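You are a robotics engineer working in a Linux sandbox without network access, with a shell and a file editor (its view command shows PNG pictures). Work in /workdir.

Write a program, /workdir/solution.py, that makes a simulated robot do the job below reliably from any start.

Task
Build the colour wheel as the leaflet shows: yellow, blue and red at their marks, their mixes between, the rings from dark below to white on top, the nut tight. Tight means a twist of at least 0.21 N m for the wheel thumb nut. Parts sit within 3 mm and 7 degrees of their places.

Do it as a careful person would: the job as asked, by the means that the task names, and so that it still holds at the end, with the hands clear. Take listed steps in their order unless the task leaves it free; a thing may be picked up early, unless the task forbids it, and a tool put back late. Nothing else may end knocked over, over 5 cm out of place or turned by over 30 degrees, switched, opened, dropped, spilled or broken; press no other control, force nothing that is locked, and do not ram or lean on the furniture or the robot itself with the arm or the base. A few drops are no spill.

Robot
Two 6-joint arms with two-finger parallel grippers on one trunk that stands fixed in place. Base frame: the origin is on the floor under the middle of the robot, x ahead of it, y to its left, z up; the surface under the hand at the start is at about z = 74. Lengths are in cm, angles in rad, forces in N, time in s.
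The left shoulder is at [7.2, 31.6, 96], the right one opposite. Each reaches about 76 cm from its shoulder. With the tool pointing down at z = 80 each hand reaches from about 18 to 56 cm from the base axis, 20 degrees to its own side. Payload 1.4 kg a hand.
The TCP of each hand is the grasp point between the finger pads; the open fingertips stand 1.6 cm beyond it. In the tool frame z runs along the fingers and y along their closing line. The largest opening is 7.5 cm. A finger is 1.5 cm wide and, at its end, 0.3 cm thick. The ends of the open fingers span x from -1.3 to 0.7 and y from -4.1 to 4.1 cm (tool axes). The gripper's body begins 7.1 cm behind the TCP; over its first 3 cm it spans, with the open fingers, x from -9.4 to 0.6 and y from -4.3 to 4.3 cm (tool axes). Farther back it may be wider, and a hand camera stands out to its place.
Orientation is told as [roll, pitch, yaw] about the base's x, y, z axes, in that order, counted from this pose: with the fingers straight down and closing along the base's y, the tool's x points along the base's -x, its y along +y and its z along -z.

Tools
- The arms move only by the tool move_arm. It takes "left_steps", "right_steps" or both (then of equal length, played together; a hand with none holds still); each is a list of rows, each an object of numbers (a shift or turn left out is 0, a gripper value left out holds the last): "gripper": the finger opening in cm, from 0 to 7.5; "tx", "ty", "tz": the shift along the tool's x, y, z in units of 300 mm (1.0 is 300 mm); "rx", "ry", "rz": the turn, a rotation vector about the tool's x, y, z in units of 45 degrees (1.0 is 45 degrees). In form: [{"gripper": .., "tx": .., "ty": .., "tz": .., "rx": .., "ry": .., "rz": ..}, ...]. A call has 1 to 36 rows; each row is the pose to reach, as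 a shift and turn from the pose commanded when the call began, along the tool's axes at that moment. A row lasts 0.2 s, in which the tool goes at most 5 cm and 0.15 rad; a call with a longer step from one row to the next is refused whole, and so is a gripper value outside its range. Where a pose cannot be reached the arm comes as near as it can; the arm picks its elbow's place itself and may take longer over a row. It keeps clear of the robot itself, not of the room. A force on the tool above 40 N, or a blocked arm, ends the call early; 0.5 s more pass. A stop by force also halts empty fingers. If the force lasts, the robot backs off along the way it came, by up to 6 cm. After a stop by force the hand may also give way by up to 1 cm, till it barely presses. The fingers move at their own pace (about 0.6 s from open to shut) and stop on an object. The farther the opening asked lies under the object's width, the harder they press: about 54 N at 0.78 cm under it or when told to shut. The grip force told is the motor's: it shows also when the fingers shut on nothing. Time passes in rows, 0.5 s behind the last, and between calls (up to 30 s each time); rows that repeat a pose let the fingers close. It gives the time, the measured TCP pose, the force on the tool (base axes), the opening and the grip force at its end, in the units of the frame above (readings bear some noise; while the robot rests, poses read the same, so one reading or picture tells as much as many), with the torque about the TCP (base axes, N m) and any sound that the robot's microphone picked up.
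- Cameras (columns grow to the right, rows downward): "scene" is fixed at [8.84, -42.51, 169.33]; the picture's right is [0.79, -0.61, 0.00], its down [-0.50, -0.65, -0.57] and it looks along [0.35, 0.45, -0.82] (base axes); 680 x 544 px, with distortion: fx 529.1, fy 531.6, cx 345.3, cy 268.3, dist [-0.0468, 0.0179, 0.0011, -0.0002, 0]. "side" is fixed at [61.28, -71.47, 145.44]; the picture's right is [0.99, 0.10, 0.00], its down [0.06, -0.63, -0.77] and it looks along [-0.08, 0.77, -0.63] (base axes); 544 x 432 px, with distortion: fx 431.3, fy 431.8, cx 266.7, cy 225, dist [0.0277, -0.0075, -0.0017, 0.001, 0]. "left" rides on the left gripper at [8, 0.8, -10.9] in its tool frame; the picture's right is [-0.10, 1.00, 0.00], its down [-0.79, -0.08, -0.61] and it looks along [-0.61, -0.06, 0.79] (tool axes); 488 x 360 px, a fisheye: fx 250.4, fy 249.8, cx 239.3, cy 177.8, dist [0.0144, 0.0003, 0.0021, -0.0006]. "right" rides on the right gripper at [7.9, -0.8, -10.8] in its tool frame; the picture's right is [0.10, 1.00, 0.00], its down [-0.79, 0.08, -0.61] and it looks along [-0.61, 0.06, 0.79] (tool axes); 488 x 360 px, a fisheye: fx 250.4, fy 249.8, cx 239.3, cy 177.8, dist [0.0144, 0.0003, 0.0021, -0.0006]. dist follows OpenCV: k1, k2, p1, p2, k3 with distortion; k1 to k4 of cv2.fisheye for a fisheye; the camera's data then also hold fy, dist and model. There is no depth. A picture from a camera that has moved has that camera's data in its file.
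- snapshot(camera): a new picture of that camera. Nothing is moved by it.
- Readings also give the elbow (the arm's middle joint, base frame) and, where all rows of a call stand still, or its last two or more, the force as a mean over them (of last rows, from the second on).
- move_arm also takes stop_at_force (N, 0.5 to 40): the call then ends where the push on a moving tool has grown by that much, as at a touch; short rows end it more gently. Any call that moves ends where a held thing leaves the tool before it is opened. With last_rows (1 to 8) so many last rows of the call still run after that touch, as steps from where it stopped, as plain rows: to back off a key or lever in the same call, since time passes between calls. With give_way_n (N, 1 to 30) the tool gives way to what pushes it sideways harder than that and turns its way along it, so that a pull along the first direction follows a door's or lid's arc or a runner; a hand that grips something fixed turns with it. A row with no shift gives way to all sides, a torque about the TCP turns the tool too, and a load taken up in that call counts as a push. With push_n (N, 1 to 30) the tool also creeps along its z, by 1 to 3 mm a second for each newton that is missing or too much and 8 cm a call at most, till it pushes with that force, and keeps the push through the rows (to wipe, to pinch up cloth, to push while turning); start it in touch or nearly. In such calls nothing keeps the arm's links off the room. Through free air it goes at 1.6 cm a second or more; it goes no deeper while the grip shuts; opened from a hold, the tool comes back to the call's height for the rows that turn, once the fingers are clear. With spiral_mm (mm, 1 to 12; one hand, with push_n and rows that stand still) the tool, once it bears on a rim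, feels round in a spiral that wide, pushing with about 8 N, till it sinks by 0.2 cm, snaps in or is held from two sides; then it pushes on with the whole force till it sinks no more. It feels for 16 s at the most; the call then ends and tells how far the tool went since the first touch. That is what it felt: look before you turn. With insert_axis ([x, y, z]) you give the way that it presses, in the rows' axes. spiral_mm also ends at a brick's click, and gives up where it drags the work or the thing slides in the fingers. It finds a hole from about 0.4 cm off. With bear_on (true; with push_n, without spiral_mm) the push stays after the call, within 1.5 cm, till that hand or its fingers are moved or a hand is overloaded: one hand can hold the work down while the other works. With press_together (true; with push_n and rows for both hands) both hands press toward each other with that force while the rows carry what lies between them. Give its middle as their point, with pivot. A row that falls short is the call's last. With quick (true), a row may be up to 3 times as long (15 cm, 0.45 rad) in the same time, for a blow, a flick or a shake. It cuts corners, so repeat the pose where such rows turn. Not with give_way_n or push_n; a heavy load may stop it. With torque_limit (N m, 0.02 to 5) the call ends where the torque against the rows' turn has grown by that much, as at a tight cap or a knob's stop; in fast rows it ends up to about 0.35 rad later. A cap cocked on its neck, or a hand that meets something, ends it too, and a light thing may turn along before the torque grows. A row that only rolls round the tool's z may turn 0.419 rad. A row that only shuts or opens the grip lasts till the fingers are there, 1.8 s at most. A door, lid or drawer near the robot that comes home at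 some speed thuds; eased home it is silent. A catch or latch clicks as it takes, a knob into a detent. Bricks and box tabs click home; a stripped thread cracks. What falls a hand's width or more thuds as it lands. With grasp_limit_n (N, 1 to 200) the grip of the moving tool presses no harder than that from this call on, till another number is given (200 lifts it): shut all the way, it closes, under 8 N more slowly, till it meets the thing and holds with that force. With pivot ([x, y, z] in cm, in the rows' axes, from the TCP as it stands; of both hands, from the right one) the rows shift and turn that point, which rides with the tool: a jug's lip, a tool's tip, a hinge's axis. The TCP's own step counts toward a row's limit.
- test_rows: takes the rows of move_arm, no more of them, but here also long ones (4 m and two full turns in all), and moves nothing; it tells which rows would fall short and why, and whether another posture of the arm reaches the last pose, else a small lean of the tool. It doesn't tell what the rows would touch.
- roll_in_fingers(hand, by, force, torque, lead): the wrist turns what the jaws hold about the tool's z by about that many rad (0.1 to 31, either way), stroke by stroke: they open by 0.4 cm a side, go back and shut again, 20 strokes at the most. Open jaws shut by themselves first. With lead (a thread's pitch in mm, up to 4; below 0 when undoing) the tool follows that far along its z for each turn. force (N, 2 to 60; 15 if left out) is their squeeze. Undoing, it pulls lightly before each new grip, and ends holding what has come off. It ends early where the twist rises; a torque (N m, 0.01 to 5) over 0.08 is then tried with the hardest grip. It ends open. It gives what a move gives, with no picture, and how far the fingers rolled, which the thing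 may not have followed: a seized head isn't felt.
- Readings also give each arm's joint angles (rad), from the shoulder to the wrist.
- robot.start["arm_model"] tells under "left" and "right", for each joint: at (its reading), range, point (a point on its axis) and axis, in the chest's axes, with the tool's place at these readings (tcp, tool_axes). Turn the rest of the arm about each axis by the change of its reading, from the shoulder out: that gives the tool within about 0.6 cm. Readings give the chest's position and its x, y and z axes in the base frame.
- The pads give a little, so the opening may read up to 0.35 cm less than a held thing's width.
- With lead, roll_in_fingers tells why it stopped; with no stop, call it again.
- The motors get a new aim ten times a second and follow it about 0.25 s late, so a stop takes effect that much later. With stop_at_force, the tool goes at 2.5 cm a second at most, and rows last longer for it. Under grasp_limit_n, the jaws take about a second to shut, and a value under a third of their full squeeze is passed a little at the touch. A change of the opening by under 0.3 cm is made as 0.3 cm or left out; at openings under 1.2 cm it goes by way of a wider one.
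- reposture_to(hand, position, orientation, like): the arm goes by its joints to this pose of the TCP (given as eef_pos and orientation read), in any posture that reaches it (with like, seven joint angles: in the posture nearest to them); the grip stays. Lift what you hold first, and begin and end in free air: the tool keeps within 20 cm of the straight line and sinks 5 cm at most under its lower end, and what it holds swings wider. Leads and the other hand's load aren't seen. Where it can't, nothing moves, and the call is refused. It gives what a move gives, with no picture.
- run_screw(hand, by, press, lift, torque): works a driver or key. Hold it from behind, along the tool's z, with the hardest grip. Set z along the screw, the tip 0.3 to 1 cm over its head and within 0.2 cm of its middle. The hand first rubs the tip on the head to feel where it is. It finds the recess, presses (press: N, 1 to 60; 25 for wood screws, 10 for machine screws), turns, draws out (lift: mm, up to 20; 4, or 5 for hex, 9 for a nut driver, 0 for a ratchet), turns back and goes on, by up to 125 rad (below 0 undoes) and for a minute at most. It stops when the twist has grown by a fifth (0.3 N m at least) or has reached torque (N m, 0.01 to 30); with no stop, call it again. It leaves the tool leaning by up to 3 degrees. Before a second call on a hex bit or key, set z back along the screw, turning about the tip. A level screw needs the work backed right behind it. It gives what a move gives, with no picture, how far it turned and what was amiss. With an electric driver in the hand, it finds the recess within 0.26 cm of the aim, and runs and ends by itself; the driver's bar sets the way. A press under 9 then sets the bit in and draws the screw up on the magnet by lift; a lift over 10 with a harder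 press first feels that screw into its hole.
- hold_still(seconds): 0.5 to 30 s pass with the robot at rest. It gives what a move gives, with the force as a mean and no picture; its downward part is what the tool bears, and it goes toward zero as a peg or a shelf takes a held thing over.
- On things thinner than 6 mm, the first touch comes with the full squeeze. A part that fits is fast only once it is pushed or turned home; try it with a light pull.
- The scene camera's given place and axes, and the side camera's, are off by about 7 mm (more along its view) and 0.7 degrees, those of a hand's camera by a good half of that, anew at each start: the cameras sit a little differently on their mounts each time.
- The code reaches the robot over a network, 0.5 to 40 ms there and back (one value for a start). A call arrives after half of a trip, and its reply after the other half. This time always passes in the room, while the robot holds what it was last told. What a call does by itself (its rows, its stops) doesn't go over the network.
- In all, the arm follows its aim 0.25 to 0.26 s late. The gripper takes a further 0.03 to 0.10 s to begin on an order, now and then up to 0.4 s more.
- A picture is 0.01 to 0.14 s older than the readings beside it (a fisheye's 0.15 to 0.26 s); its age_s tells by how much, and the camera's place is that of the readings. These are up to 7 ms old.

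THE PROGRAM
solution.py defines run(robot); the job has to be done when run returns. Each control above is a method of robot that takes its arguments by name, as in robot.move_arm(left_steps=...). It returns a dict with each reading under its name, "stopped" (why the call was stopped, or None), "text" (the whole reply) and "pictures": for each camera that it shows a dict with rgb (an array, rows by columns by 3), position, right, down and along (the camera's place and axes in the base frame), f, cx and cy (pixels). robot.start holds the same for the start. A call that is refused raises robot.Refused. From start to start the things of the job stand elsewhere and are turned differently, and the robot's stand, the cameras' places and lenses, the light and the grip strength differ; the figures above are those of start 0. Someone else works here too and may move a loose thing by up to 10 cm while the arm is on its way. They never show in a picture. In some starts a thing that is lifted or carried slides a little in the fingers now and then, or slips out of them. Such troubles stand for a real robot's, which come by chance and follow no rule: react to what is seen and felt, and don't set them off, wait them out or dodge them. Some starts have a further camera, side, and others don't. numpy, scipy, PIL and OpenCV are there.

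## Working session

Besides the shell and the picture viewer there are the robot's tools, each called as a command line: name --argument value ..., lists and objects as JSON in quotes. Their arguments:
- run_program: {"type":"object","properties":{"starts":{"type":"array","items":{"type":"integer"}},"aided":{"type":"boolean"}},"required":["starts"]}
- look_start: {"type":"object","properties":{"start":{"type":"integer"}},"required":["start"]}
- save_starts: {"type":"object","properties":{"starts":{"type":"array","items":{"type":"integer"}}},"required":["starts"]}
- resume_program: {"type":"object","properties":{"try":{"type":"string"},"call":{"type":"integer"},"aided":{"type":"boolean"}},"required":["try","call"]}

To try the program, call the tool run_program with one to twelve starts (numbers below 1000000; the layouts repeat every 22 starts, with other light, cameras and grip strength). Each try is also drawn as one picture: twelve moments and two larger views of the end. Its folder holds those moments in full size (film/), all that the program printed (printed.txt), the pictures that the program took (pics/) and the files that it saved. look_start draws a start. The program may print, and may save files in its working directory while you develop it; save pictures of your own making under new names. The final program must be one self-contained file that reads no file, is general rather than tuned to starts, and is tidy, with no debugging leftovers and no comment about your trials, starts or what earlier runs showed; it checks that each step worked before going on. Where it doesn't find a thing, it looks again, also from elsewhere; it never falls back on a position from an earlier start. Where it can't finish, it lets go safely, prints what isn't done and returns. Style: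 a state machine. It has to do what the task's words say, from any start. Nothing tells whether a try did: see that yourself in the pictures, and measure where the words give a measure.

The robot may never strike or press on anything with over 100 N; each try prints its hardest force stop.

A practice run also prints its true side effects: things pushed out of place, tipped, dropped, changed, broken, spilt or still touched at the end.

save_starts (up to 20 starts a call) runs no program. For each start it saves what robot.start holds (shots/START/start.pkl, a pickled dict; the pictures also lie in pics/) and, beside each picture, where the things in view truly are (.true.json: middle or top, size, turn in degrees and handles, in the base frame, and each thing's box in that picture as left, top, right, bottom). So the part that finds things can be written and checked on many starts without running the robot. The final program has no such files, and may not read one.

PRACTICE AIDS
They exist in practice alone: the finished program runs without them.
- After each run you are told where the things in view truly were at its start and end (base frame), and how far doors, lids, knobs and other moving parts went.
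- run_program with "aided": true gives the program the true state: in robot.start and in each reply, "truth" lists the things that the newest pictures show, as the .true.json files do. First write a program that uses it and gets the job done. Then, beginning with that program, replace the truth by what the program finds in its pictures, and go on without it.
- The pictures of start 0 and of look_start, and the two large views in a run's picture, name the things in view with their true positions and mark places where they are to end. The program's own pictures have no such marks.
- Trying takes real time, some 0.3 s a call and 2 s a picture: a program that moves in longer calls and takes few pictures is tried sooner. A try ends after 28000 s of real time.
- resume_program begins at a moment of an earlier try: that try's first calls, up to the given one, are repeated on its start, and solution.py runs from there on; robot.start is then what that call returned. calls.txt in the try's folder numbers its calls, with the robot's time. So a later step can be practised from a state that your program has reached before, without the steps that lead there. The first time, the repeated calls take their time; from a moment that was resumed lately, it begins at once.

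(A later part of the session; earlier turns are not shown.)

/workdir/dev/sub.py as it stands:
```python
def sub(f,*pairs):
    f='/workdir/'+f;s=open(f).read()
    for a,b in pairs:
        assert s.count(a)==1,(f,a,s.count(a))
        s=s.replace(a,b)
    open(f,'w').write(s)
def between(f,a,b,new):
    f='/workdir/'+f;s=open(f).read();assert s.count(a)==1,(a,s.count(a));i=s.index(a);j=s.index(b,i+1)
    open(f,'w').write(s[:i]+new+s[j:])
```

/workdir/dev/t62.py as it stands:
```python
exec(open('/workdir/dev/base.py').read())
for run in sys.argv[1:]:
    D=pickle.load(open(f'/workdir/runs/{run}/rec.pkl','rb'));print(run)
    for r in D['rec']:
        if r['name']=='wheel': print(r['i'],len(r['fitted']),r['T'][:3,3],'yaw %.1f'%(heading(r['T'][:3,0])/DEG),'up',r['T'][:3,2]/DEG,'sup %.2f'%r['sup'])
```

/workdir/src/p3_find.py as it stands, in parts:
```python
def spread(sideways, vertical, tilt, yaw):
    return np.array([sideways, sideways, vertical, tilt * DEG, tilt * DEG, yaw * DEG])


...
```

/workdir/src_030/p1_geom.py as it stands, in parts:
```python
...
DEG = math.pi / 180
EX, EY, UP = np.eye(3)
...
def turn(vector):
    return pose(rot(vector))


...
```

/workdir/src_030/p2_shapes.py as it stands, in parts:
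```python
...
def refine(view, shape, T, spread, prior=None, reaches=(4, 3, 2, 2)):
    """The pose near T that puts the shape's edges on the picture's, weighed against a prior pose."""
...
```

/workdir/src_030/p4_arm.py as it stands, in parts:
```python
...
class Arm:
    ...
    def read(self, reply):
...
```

resume_program --try "030_start7" --call 59

```text
start 7: the program ran to its end; ended at 174 s after 19 calls; force stops 0; side effects: none; picture: runs/035_start7/film.png
truly, at the start (base frame, cm): wheel base middle [54.0, 1.0, 80.8], turned -90.0 degrees; yellow colour block middle [53.5, 29.6, 76.1], turned -130.0 degrees; lime colour block middle [45.6, -39.9, 76.1], turned 133.0 degrees; green colour block middle [35.8, 42.7, 74.9], turned 42.0 degrees; teal colour block middle [35.2, -20.3, 74.9], turned -112.0 degrees; blue colour block middle [53.6, 39.3, 76.1], turned -62.0 degrees; indigo colour block middle [43.9, -28.0, 76.1], turned -105.0 degrees; violet colour block middle [72.0, 38.3, 76.0], turned -146.0 degrees; magenta colour block middle [62.2, -40.9, 76.1], turned -99.0 degrees; red colour block middle [50.6, -18.5, 76.1], turned 105.0 degrees; vermilion colour block middle [67.9, 22.4, 76.1], turned -143.0 degrees; orange colour block middle [71.1, -40.9, 76.1], turned 26.0 degrees; amber colour block middle [43.9, 44.9, 75.9], turned 42.0 degrees; black tone ring middle [63.9, -19.0, 76.0], turned -89.0 degrees; umber tone ring middle [53.0, 21.0, 76.0], turned -90.0 degrees; ochre tone ring middle [53.0, -37.0, 76.0], turned -90.0 degrees
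truly, at the end (base frame, cm): wheel base middle [44.4, 0.7, 80.8], turned -92.0 degrees; yellow colour block middle [53.3, 29.6, 76.1], turned -130.0 degrees; lime colour block middle [45.4, -39.9, 76.1], turned 133.0 degrees; green colour block middle [35.8, 42.7, 74.9], turned 42.0 degrees; teal colour block middle [35.2, -20.3, 74.9], turned -112.0 degrees; blue colour block middle [53.4, 39.3, 76.1], turned -62.0 degrees; indigo colour block middle [43.7, -28.0, 76.1], turned -105.0 degrees; violet colour block middle [71.8, 38.3, 76.0], turned -146.0 degrees; magenta colour block middle [62.0, -40.9, 76.1], turned -99.0 degrees; red colour block middle [50.3, -18.5, 76.1], turned 105.0 degrees; vermilion colour block middle [67.6, 22.4, 76.1], turned -143.0 degrees; orange colour block middle [70.9, -40.9, 76.1], turned 26.0 degrees; amber colour block middle [43.7, 44.9, 75.8], turned 41.0 degrees; black tone ring middle [63.6, -19.0, 76.0], turned -89.0 degrees; umber tone ring middle [52.8, 21.0, 76.0], turned -90.0 degrees; ochre tone ring middle [52.7, -37.0, 76.0], turned -90.0 degrees
```

resume_program --try "030_start9" --call 59

```text
start 9: the program ran to its end; ended at 164 s after 18 calls; force stops 0; side effects: none; picture: runs/036_start9/film.png
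truly, at the start (base frame, cm): wheel base middle [54.0, 11.0, 80.8], turned -90.0 degrees; yellow colour block middle [35.2, 30.5, 74.9], turned 74.0 degrees; lime colour block middle [44.8, -32.0, 76.1], turned -16.0 degrees; green colour block middle [36.1, 42.1, 74.9], turned 23.0 degrees; teal colour block middle [33.9, -10.0, 74.9], turned -142.0 degrees; blue colour block middle [51.8, 41.4, 76.1], turned -89.0 degrees; indigo colour block middle [35.7, -18.4, 74.9], turned 117.0 degrees; violet colour block middle [61.7, 40.4, 76.1], turned -25.0 degrees; magenta colour block middle [70.5, -20.2, 76.1], turned -84.0 degrees; red colour block middle [43.9, -10.6, 76.1], turned -166.0 degrees; vermilion colour block middle [71.2, 43.5, 76.1], turned -101.0 degrees; orange colour block middle [68.4, -27.5, 76.1], turned 89.0 degrees; amber colour block middle [40.8, 53.3, 76.1], turned -156.0 degrees; black tone ring middle [62.0, -9.0, 76.0], turned -90.0 degrees; umber tone ring middle [53.0, 31.0, 76.0], turned -90.0 degrees; ochre tone ring middle [51.7, -31.8, 76.0], turned 177.0 degrees
truly, at the end (base frame, cm): wheel base middle [43.7, 11.2, 80.8], turned -88.0 degrees; yellow colour block middle [35.2, 30.5, 74.9], turned 74.0 degrees; lime colour block middle [44.5, -32.0, 76.1], turned -15.0 degrees; green colour block middle [36.1, 42.1, 74.9], turned 23.0 degrees; teal colour block middle [33.9, -10.0, 74.9], turned -142.0 degrees; blue colour block middle [51.4, 41.4, 76.1], turned -89.0 degrees; indigo colour block middle [35.7, -18.4, 74.9], turned 117.0 degrees; violet colour block middle [61.4, 40.5, 76.1], turned -25.0 degrees; magenta colour block middle [70.2, -20.2, 76.1], turned -84.0 degrees; red colour block middle [43.5, -10.6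, 76.1], turned -166.0 degrees; vermilion colour block middle [70.8, 43.5, 76.1], turned -101.0 degrees; orange colour block middle [68.1, -27.5, 76.1], turned 89.0 degrees; amber colour block middle [40.5, 53.3, 76.1], turned -156.0 degrees; black tone ring middle [61.7, -9.0, 76.0], turned -90.0 degrees; umber tone ring middle [52.7, 31.0, 76.0], turned -90.0 degrees; ochre tone ring middle [51.4, -31.8, 76.0], turned 178.0 degrees
```

resume_program --try "030_start16" --call 59

```text
start 16: the program ran to its end; ended at 173 s after 18 calls; force stops 0; side effects: none; picture: runs/037_start16/film.png
truly, at the start (base frame, cm): wheel base middle [54.0, -4.0, 80.8], turned -90.0 degrees; yellow colour block middle [53.5, 24.6, 76.1], turned -130.0 degrees; lime colour block middle [54.5, -48.6, 75.6], turned 175.0 degrees; green colour block middle [34.5, 18.6, 74.9], turned 105.0 degrees; teal colour block middle [53.5, -22.2, 76.1], turned -82.0 degrees; blue colour block middle [51.2, 35.2, 76.1], turned -64.0 degrees; indigo colour block middle [45.8, -52.0, 74.9], turned 51.0 degrees; violet colour block middle [68.3, 14.8, 76.1], turned -35.0 degrees; magenta colour block middle [64.1, -34.7, 76.1], turned 81.0 degrees; red colour block middle [44.3, -27.7, 76.1], turned 117.0 degrees; vermilion colour block middle [71.1, 31.4, 76.1], turned 12.0 degrees; orange colour block middle [69.4, -22.3, 76.1], turned 96.0 degrees; amber colour block middle [36.1, 39.0, 74.9], turned -118.0 degrees; black tone ring middle [60.2, -21.8, 76.0], turned 174.0 degrees; umber tone ring middle [53.0, 16.0, 76.0], turned -90.0 degrees; ochre tone ring middle [53.0, -42.0, 76.0], turned -90.0 degrees
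truly, at the end (base frame, cm): wheel base middle [43.9, -4.1, 80.8], turned -93.0 degrees; yellow colour block middle [53.2, 24.6, 76.1], turned -130.0 degrees; lime colour block middle [54.3, -48.6, 75.6], turned 177.0 degrees; green colour block middle [34.5, 18.6, 74.9], turned 105.0 degrees; teal colour block middle [53.3, -22.2, 76.1], turned -82.0 degrees; blue colour block middle [50.9, 35.2, 76.1], turned -64.0 degrees; indigo colour block middle [45.8, -52.0, 74.9], turned 51.0 degrees; violet colour block middle [68.0, 14.8, 76.1], turned -35.0 degrees; magenta colour block middle [63.8, -34.7, 76.1], turned 81.0 degrees; red colour block middle [44.0, -27.7, 76.1], turned 117.0 degrees; vermilion colour block middle [70.9, 31.4, 76.1], turned 12.0 degrees; orange colour block middle [69.1, -22.3, 76.1], turned 96.0 degrees; amber colour block middle [36.1, 39.0, 74.9], turned -118.0 degrees; black tone ring middle [59.9, -21.8, 76.0], turned 174.0 degrees; umber tone ring middle [52.7, 16.0, 76.0], turned -90.0 degrees; ochre tone ring middle [52.7, -42.0, 76.0], turned -90.0 degrees
```

```bash
cd /workdir && for r in 035_start7 036_start9 037_start16; do cat runs/$r/log.txt | grep -v '#' | cut -c1-150; done; python dev/t62.py 035_start7 036_start9 037_start16
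```

```text
RESUME ('030_start7', 59)
S choose red c59 t0 a1 
S draw_wheel red c59 t0 a2 
  c61 r n31 at [53.78  2.43 88.11] miss [-0.02  0.03  0.07  0.05  0.01 -0.22] op7.50 tw-0.01
  c63 r n11 at [53.72  2.52 81.11] miss [-0.04  0.17 -0.05 -0.02  0.11 -0.27] op7.50 tw0.03
  c64 grip (0,) op0.97 50.8
  c65 r n5 at [53.08  2.66 81.34] miss [ 1.62  0.3   0.17  2.03 -3.1  -1.  ] F [-6.    0.03  3.  ] op0.97 tw0.04
  c67 r n7 at [50.7   2.35 81.27] miss [ 1.54  0.04  0.11  1.75 -2.77 -2.24] F [-6.   -0.15  3.  ] op0.97 tw-0.07
  c69 r n7 at [48.18  2.29 81.22] miss [ 1.32 -0.04  0.05  1.29 -2.6  -1.36] F [-6.    0.06  3.  ] op0.97 tw-0.03
  c71 r n7 at [45.88  2.32 81.25] miss [ 1.32 -0.05  0.08  1.13 -2.55 -1.39] F [-6.    0.12  3.  ] op0.97 tw-0.06
  c73 r n6 at [43.98  2.44 81.27] miss [ 1.19  0.05  0.1   1.   -2.02 -1.31] F [-6.    0.08  3.  ] op0.97 tw-0.12
  c75 r n3 at [44.14  2.2  81.25] miss [ 0.16 -0.23 -0.02 -0.23 -0.18 -0.32] op0.97 tw0.00
  c76 grip (7.5,) op7.50 0.0
  c77 r n12 at [43.6   2.42 88.87] miss [-0.17 -0.13 -0.3  -0.21  0.45  0.13] op7.50 tw-0.01
S choose red c78 t174 a2 
S inspect red c78 t174 a3 
CUT
END {'calls': 78, 'pics': 7, 't': 173.7, 'states': 4, 'last': 6, 'inner': 0}
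RESUME ('030_start9', 59)
S choose red c59 t0 a1 
S draw_wheel red c59 t0 a2 
  c60 l n23 at [54.2  12.03 87.9 ] miss [-0.15  0.07 -0.14  0.06 -0.   -0.14] op7.51 tw-0.02
  c62 l n11 at [54.1  11.99 81.07] miss [-0.18 -0.03 -0.    0.06 -0.11 -0.15] op7.51 tw-0.03
  c63 grip (0,) op0.96 56.3
  c64 l n5 at [53.07 12.05 80.86] miss [ 1.09  0.05 -0.21 -0.86 -2.33  1.29] F [-6.   -0.03  3.  ] op0.96 tw-0.02
  c66 l n7 at [50.66 12.11 80.87] miss [ 0.98  0.1  -0.2  -0.95 -2.24  1.07] F [-6.  0.  3.] op0.96 tw0.09
  c68 l n7 at [48.37 12.2  80.85] miss [ 0.99  0.19 -0.22 -0.98 -1.82  2.6 ] F [-6.   -0.01  3.  ] op0.96 tw0.12
  c70 l n7 at [45.87 12.16 80.89] miss [ 0.8   0.21 -0.18 -0.79 -1.91  1.01] F [-6.   -0.12  3.  ] op0.96 tw0.15
  c72 l n6 at [43.48 12.28 80.88] miss [ 0.69  0.33 -0.19 -0.5  -1.5   2.75] F [-6.   -0.03  3.  ] op0.96 tw0.10
  c74 l n3 at [43.53 12.3  80.91] miss [ 0.06  0.02  0.02  0.02 -0.15  0.16] op0.96 tw0.02
  c75 grip (7.5,) op7.51 0.1
  c76 l n12 at [43.18 12.06 88.7 ] miss [-0.29 -0.11 -0.21 -0.05  0.04 -0.33] op7.51 tw0.01
S choose red c77 t164 a2 
S inspect red c77 t164 a3 
CUT
END {'calls': 77, 'pics': 7, 't': 164.1, 'states': 4, 'last': 6, 'inner': 0}
RESUME ('030_start16', 59)
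S choose red c59 t0 a1 
S draw_wheel red c59 t0 a2 
  c60 r n29 at [55.08 -3.46 88.23] miss [ 0.17 -0.1   0.19  0.36 -0.55 -0.13] op7.51 tw0.03
  c62 r n11 at [54.92 -3.4  81.33] miss [ 0.07  0.02  0.2   0.25 -0.59 -0.2 ] op7.51 tw0.03
  c63 grip (0,) op0.96 54.8
  c64 r n5 at [54.18 -3.31 81.13] miss [ 1.63  0.09  0.    1.76 -3.39 -1.07] F [-6.    0.03  3.  ] op0.96 tw0.14
  c66 r n7 at [51.72 -3.4  81.15] miss [ 1.47  0.01  0.01  1.5  -2.99 -0.84] F [-6.   -0.03  3.  ] op0.96 tw-0.06
  c68 r n7 at [49.47 -3.53 81.17] miss [ 1.52 -0.12  0.03  1.14 -3.27 -1.99] F [-6. -0.  3.] op0.96 tw0.03
  c70 r n7 at [46.84 -3.55 81.14] miss [ 1.19 -0.18  0.01  0.53 -2.69 -0.93] F [-6.    0.13  3.  ] op0.96 tw-0.12
  c72 r n7 at [44.58 -3.39 81.16] miss [ 1.23 -0.11  0.02  0.5  -2.41 -0.86] F [-6.    0.23  3.  ] op0.96 tw-0.10
  c74 r n3 at [44.65 -3.5  81.12] miss [ 0.07 -0.11 -0.04 -0.2  -0.1  -0.24] op0.96 tw0.01
  c75 grip (7.5,) op7.45 0.0
  c76 r n12 at [44.48 -3.46 88.68] miss [-0.18  0.1  -0.36 -0.14  0.62  0.24] op7.45 tw-0.01
S choose red c77 t173 a2 
S inspect red c77 t173 a3 
CUT
END {'calls': 77, 'pics': 7, 't': 172.7, 'states': 4, 'last': 6, 'inner': 0}
035_start7
0 0 [54.17  2.61 77.03] yaw -0.4 up [-0.11 -0.04 57.3 ] sup 0.90
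1 0 [53.39  2.88 77.23] yaw -0.6 up [-0.26 -0.23 57.29] sup 0.82
2 0 [51.07  2.6  77.16] yaw -2.2 up [-0.09 -0.17 57.3 ] sup 0.82
3 0 [48.59  2.58 77.11] yaw -2.6 up [-0.01 -0.21 57.3 ] sup 0.80
4 0 [46.34  2.64 77.13] yaw -2.3 up [-0.08 -0.22 57.3 ] sup 0.80
5 0 [44.46  2.78 77.15] yaw -2.1 up [-0.08 -0.33 57.29] sup 0.81
6 0 [44.6   2.52 76.95] yaw -2.3 up [-0.18 -0.04 57.3 ] sup 0.91
036_start9
0 0 [54.72 11.85 76.93] yaw -0.0 up [ 0.05 -0.01 57.3 ] sup 0.91
1 0 [53.79 11.78 77.07] yaw 0.1 up [-0.13 -0.02 57.3 ] sup 0.81
2 0 [51.44 11.81 77.07] yaw -0.3 up [-0.02  0.03 57.3 ] sup 0.81
3 0 [49.23 11.89 77.03] yaw 0.3 up [ 0.04  0.07 57.3 ] sup 0.81
4 0 [46.79 11.8  77.06] yaw 0.4 up [ 0.03  0.16 57.3 ] sup 0.80
5 0 [44.46 11.93 77.04] yaw 1.9 up [ 0.07  0.09 57.3 ] sup 0.80
6 0 [44.45 11.92 76.92] yaw 2.0 up [-0.03  0.09 57.3 ] sup 0.91
037_start16
0 0 [55.28 -3.19 76.99] yaw -0.3 up [-0.1  -0.05 57.3 ] sup 0.85
1 0 [54.6  -3.1  77.05] yaw -0.8 up [-0.19 -0.01 57.3 ] sup 0.76
2 0 [52.2  -3.14 77.05] yaw -1.6 up [-0.01 -0.06 57.3 ] sup 0.76
3 0 [50.02 -3.25 77.07] yaw -2.9 up [-0.09 -0.   57.3 ] sup 0.75
4 0 [47.41 -3.24 77.04] yaw -3.5 up [-0.03 -0.03 57.3 ] sup 0.75
5 0 [45.18 -3.06 77.05] yaw -3.3 up [-0.03 -0.14 57.3 ] sup 0.75
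6 0 [45.23 -3.11 76.9 ] yaw -3.3 up [-0.13  0.03 57.3 ] sup 0.85
```

```bash
cd /workdir && python - <<'E'
exec(open('/workdir/dev/sub.py').read())
between('src/p3_find.py',"    fits = [refine(view, shape, best.T @ turn","\n\ndef track_part","""    fits = {k: refine(view, shape, best.T @ turn(UP * k * 30 * DEG), spread(0.5, 0.5, 1.5, 1.5), reaches=(3, 2))
            for k in range(-2, 3)}
    return fits[max(fits, key=lambda k: fits[k].support + 0.05 * (k == 0))]
""")
E
sed -n 1,25p src/p3_find.py; for f in runs/02[6-9]*/log.txt runs/030*/log.txt; do echo $f; grep -A12 "DRAG" $f | grep "DRAG\|tilt" | cut -c1-150; done
```

```text
def spread(sideways, vertical, tilt, yaw):
    return np.array([sideways, sideways, vertical, tilt * DEG, tilt * DEG, yaw * DEG])


def track_wheel(view, shape, T, doubt):
    """The wheel near T; doubt is how far off that may be, in cm."""
    best = refine(view, shape, T, spread(1, 1, 3, 3) * max(doubt, 0.5), reaches=(6, 4, 3, 2, 2))
    whiteness = np.log(view.hsv[..., 2] * (1 - view.hsv[..., 1]) + 0.05) / 0.3
    for _ in range(3 if doubt > 0.5 or best.support < 0.6 else 0):
        guess = search(view, shape, whiteness, T, spread(1, 1, 3.5, 3.5) * max(doubt, 0.4) * 0.7,
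                       {LIGHT: 1, BORDER: -1, FOLD: -1}, view.eye, (0.7, 0.55, 0.4, 0.3, 0.2, 0.15), 400)[0]
        best = max(best, refine(view, shape, guess, spread(1, 1, 3, 3) * max(doubt, 0.5), T), key=lambda f: f.support)
        if best.support > 0.7:
            break
    # The pegs look the same after every twelfth of a turn; only marks, printed lines and blocks tell these apart.
    fits = {k: refine(view, shape, best.T @ turn(UP * k * 30 * DEG), spread(0.5, 0.5, 1.5, 1.5), reaches=(3, 2))
            for k in range(-2, 3)}
    return fits[max(fits, key=lambda k: fits[k].support + 0.05 * (k == 0))]


def track_part(view, part, starts, doubt, rounds=(0.5, 0.4, 0.3, 0.2)):
    """The part near the best of several poses, each of which may be off by doubt."""
    field = likeness(view.hsv, part.colour)
runs/026_start28/log.txt
   DRAG [ 78.68 -21.04  74.9 ] tilt0 plan None ('right', 'lean52', 'roll83', 'room0.2', array([ -3.62, -13.52,   0.  ]))
   #1 orange 0.96/84 [-0.19 -0.1   0.06 -0.13 -0.15  0.38] tilt0
   DRAG [ 78.73 -21.22  74.9 ] tilt0 plan None ('right', 'lean52', 'roll83', 'room0.2', array([ -3.62, -13.52,   0.  ]))
   #3 orange 0.96/86 [-0.42 -0.56  0.05 -0.14 -0.11 -0.91] tilt0
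   DRAG [ 78.57 -21.72  74.9 ] tilt0 plan None ('right', 'lean52', 'roll83', 'room0.4', array([ -3.62, -13.52,   0.  ]))
   #5 orange 0.94/84 [-0.56 -0.85  0.02 -0.17 -0.06  1.94] tilt0
   DRAG [ 78.19 -22.58  74.9 ] tilt0 plan None ('right', 'lean52', 'roll-91', 'room1.1', array([ -0., -11.,   0.]))
   #7 orange 0.99/86 [-0.18  2.09  0.15 -0.24 -0.33 -6.68] tilt0
   DRAG [ 78.51 -31.34  74.9 ] tilt0 plan None ('right', 'lean52', 'roll-91', 'room0.9', array([-3.89, -3.89,  0.  ]))
   #9 orange 0.94/81 [ 0.05  0.37  0.11 -0.08 -0.29 -6.64] tilt0
   DRAG [ 31.8  -20.97  76.14] tilt90 plan None ('right', 'lean15', 'roll-4', 'room2.7', array([ 3.18, -0.39, -0.  ]))
   #21 orange 0.22/17 [ -1.43   0.    -1.15 -69.26 -67.09 -60.49] tilt0
   #22 orange 0.22/16 [ -1.72  -0.58  -1.12 124.75 -18.44 125.15] tilt0
   DRAG [ 31.85 -20.9   76.14] tilt90 plan None ('right', 'lean15', 'roll-4', 'room2.7', array([ 3.17, -0.43,  0.  ]))
   #25 orange 0.23/16 [ -1.64   0.87  -1.17 -69.14 -66.67 -59.5 ] tilt0
   #26 orange 0.23/17 [ -1.63   0.91  -1.2  -69.13 -66.73 -59.51] tilt0
   DRAG [ 31.77 -21.11  76.12] tilt90 plan None ('right', 'lean15', 'roll-4', 'room2.6', array([ 3.15, -0.57, -0.  ]))
   #29 orange 0.24/18 [ -1.74   0.75  -1.14 -73.47 -62.57 -61.19] tilt0
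   #30 orange 0.24/18 [ -1.74   0.76  -1.15 -73.47 -62.57 -61.2 ] tilt0
   DRAG [ 31.65 -21.16  76.76] tilt90 plan None ('right', 'lean15', 'roll-4', 'room2.5', array([ 3.1 , -0.81, -0.  ]))
   #33 orange 0.24/14 [   1.41   -0.13   -1.85 -121.38   21.95 -122.44] tilt0
   #34 orange 0.24/14 [   1.41   -0.12   -1.86 -121.35   21.87 -122.4 ] tilt0
   DRAG [ 31.56 -21.23  76.14] tilt89 plan None ('right', 'lean15', 'roll-4', 'room2.4', array([ 3.1 , -0.81,  0.  ]))
runs/027_start24/log.txt
   DRAG [ 72.3  -37.21  75.92] tilt17 plan 17.6 ('right', 'lean50', 'roll32', 'room1.8', array([-9.,  0.,  0.]))
runs/028_start35/log.txt
   DRAG [ 52.03 -27.59  76.36] tilt86 plan None ('right', 'lean15', 'roll0', 'room7.7', array([ 0.57, -5.17, -0.  ]))
   #6 ochre 0.85/44 [-0.08  0.08  0.01 -0.11  0.14 -2.86] tilt0
   #7 indigo 0.28/20 [  0.13   2.03  -0.86  58.43  82.69 102.17] tilt18
   #8 indigo 0.27/18 [ 0.58  2.12 -1.37 48.39 93.98 86.25] tilt0
   DRAG [ 51.66 -27.56  76.22] tilt84 plan None ('right', 'lean15', 'roll0', 'room7.8', array([ 0.13, -5.2 , -0.  ]))
   #11 ochre 0.87/43 [ 0.03  0.   -0.05  0.01  0.28 -4.32] tilt0
   #12 indigo 0.24/17 [  0.78  -1.12  -0.6   59.1   68.73 107.21] tilt19
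   #13 indigo 0.24/15 [ 0.87 -1.   -0.73 41.08 68.4  97.3 ] tilt15
   DRAG [ 51.57 -27.6   76.25] tilt88 plan None ('right', 'lean15', 'roll0', 'room8.2', array([ 0.62, -5.16, -0.  ]))
   #16 ochre 0.86/44 [-0.05 -0.04  0.02 -0.2   0.2  -5.04] tilt0
   #17 indigo 0.29/18 [ 0.46  2.01 -0.85 61.45 80.99 98.91] tilt17
   #18 indigo 0.29/19 [ 0.5   2.03 -0.89 61.33 81.11 98.98] tilt17
   DRAG [ 51.82 -27.59  77.12] tilt84 plan None ('right', 'lean15', 'roll0', 'room7.8', array([ 0.34, -5.19, -0.  ]))
   #21 ochre 0.83/41 [ 0.04  0.05 -0.02 -0.1   0.31 -3.36] tilt0
   #22 indigo 0.85/56 [-0.48  0.28 -1.87 55.28 85.66 84.65] tilt0
S pick indigo c253 t660 a6 right cost3.0 lean0 finalTrue op5.2 directTrue at[ 51.25 -29.95  74.9 ] tilt0
runs/029_start28/log.txt
   DRAG [ 78.68 -21.04  74.9 ] tilt0 plan None ('right', 'lean58', 'roll-81', 'room1.2', array([ -3.62, -13.52,   0.  ]))
   #1 orange 0.90/78 [-0.18  1.17  0.03 -0.18 -0.07 -8.32] tilt0
   DRAG [ 75.43 -33.3   74.9 ] tilt0 plan 17.0 ('right', 'lean50', 'roll-42', 'room1.0', array([-0.91, -3.38,  0.  ]))
   #3 orange 0.86/74 [-0.17  0.8  -0.04  0.08 -0.11 -2.27] tilt0
   DRAG [ 74.93 -35.9   74.9 ] tilt0 plan 16.5 ('right', 'lean50', 'roll-42', 'room1.2', array([-9.9, -9.9,  0. ]))
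   #5 magenta 0.81/19 [-0.18  0.14  0.08  1.66  1.14  5.51] tilt20
   DRAG [ 65.15 -39.14  76.18] tilt90 plan None None
   #34 magenta 0.91/67 [-0.08  0.06  0.04  2.09  0.66 -1.19] tilt20
   #35 orange 0.35/23 [ -0.25   0.55  -0.69 -89.99 -17.21 -86.89] tilt12
   #36 orange 0.36/22 [ -0.24   0.28  -0.65 -20.74 -81.62 -15.94] tilt14
   DRAG [ 65.17 -39.1   76.14] tilt89 plan None None
   #38 magenta 0.90/65 [-0.03 -0.08 -0.    1.48  1.87  0.93] tilt23
   #39 orange 0.48/36 [  0.62  -0.34  -1.23 -53.24 -72.8  -28.69] tilt0
   #40 orange 0.49/35 [  0.67  -0.37  -1.26 -52.83 -73.2  -27.97] tilt0
   DRAG [ 65.05 -39.2   76.18] tilt89 plan None None
   #42 magenta 0.89/57 [ 0.11 -0.03 -0.11 -3.66 -2.77 -1.35] tilt18
   #43 orange 0.36/28 [  0.16   0.09  -1.24  77.97 -72.52  97.28] tilt0
   #44 orange 0.36/28 [  0.16   0.09  -1.25  77.76 -72.63  97.15] tilt0
   DRAG [ 65.14 -39.24  76.18] tilt90 plan None None
   #46 magenta 0.92/66 [-0.05  0.14  0.16  2.07  1.15  1.33] tilt20
   #47 orange 0.43/28 [  0.08   0.42  -0.84 -21.26 -83.86 -17.09] tilt15
   #48 orange 0.40/30 [  0.48   0.28  -1.19 -33.01 -83.5   -5.57] tilt0
   DRAG [ 65.14 -39.06  76.17] tilt89 plan None None
   #50 magenta 0.95/58 [ 0.07 -0.13 -0.12 -2.04 -1.25 -0.94] tilt18
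   #51 orange 0.42/31 [  0.17  -0.04  -1.27  80.36 -71.78 100.42] tilt0
   #52 orange 0.42/31 [  0.17  -0.04  -1.27  80.26 -71.84 100.33] tilt0
   DRAG [ 65.12 -39.19  76.19] tilt89 plan None None
runs/030_start10/log.txt
   DRAG [69.39 47.66 75.41] tilt15 plan 10.3 ('left', 'lean46', 'roll-2', 'room2.3', array([-6.28,  1.68,  0.  ]))
   #150 vermilion 0.27/18 [  -1.09    1.48   -0.58   -9.19  -23.3  -172.25] tilt0
   #151 vermilion 0.26/18 [  -1.02    1.57   -0.59   -9.12  -23.29 -172.13] tilt0
   DRAG [67.04 49.17 75.98] tilt89 plan None ('left', 'lean40', 'roll35', 'room1.3', array([-4.26,  2.98, -0.  ]))
   #155 vermilion 0.97/68 [  -1.13    1.33   -1.05 -100.14   74.86  123.54] tilt0
S pick vermilion c434 t1196 a3 left cost2.3 lean40 finalTrue op5.7 directTrue at[63.69 52.08 74.9 ] tilt0
runs/030_start15/log.txt
   DRAG [71.22 35.47 76.1 ] tilt0 plan 9.1 ('left', 'lean40', 'roll37', 'room2.3', array([-6.72,  6.72,  0.  ]))
   #150 white 0.91/40 [ 0.09  0.02 -0.03  0.28 -0.54 15.48] tilt1
   #151 vermilion 0.09/6 [  0.05  -0.    -0.11  -0.03   0.03 -90.83] tilt0
runs/030_start16/log.txt
   DRAG [69.31 15.75 76.1 ] tilt0 plan 9.5 ('left', 'lean40', 'roll37', 'room1.2', array([-5.31,  1.42,  0.  ]))
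   #71 violet 0.97/78 [ 0.62 -0.17  0.12 -0.13 -0.71 -2.09] tilt1
runs/030_start7/log.txt
   DRAG [ 70.59 -39.48  76.1 ] tilt0 plan 9.5 ('right', 'lean46', 'roll-0', 'room2.7', array([-4.75,  8.23,  0.  ]))
   #58 magenta 0.94/72 [ 0.24 -0.03  0.14 -0.1  -0.48 -0.56] tilt0
   #59 orange 0.98/82 [ 0.39 -0.27 -0.02  0.03 -0.26  8.79] tilt0
   DRAG [72.16 40.07 75.92] tilt17 plan 12.2 ('left', 'lean46', 'roll35', 'room1.3', array([-7.42, -7.42,  0.  ]))
   #68 vermilion 1.00/74 [-0.37  0.4  -0.25  0.31 -0.09 -0.09] tilt0
   #69 white 0.93/47 [ 0.08  0.18  0.03  0.34 -0.54 14.7 ] tilt1
   DRAG [67.81 24.09 76.1 ] tilt0 plan 9.1 ('left', 'lean40', 'roll-3', 'room2.5', array([-3.5,  0. ,  0. ]))
   #131 vermilion 0.99/74 [ 0.81 -0.26 -0.04 -0.04 -0.76  9.12] tilt1
runs/030_start8/log.txt
   DRAG [72.51 26.26 75.76] tilt14 plan 12.4 ('left', 'lean46', 'roll39', 'room1.5', array([-7.24,  1.94,  0.  ]))
   #72 violet 0.95/79 [  0.53  -0.01   0.34   0.32 -15.01   1.24] tilt1
runs/030_start9/log.txt
   DRAG [71.28 44.55 76.1 ] tilt0 plan 10.8 ('left', 'lean46', 'roll38', 'room1.8', array([-6.76, -1.81,  0.  ]))
   #131 white 0.90/51 [ 0.12  0.11  0.13  0.58 -0.67 16.58] tilt1
   #132 vermilion 1.00/72 [ 0.49 -0.18  0.1   0.24 -0.51  1.37] tilt1
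   DRAG [ 70.92 -19.56  76.1 ] tilt0 plan 10.7 ('right', 'lean46', 'roll1', 'room2.1', array([-6.5,  0. ,  0. ]))
   #147 magenta 0.91/69 [ 0.75 -0.03 -0.05 -0.31 -0.55 -1.68] tilt1
```

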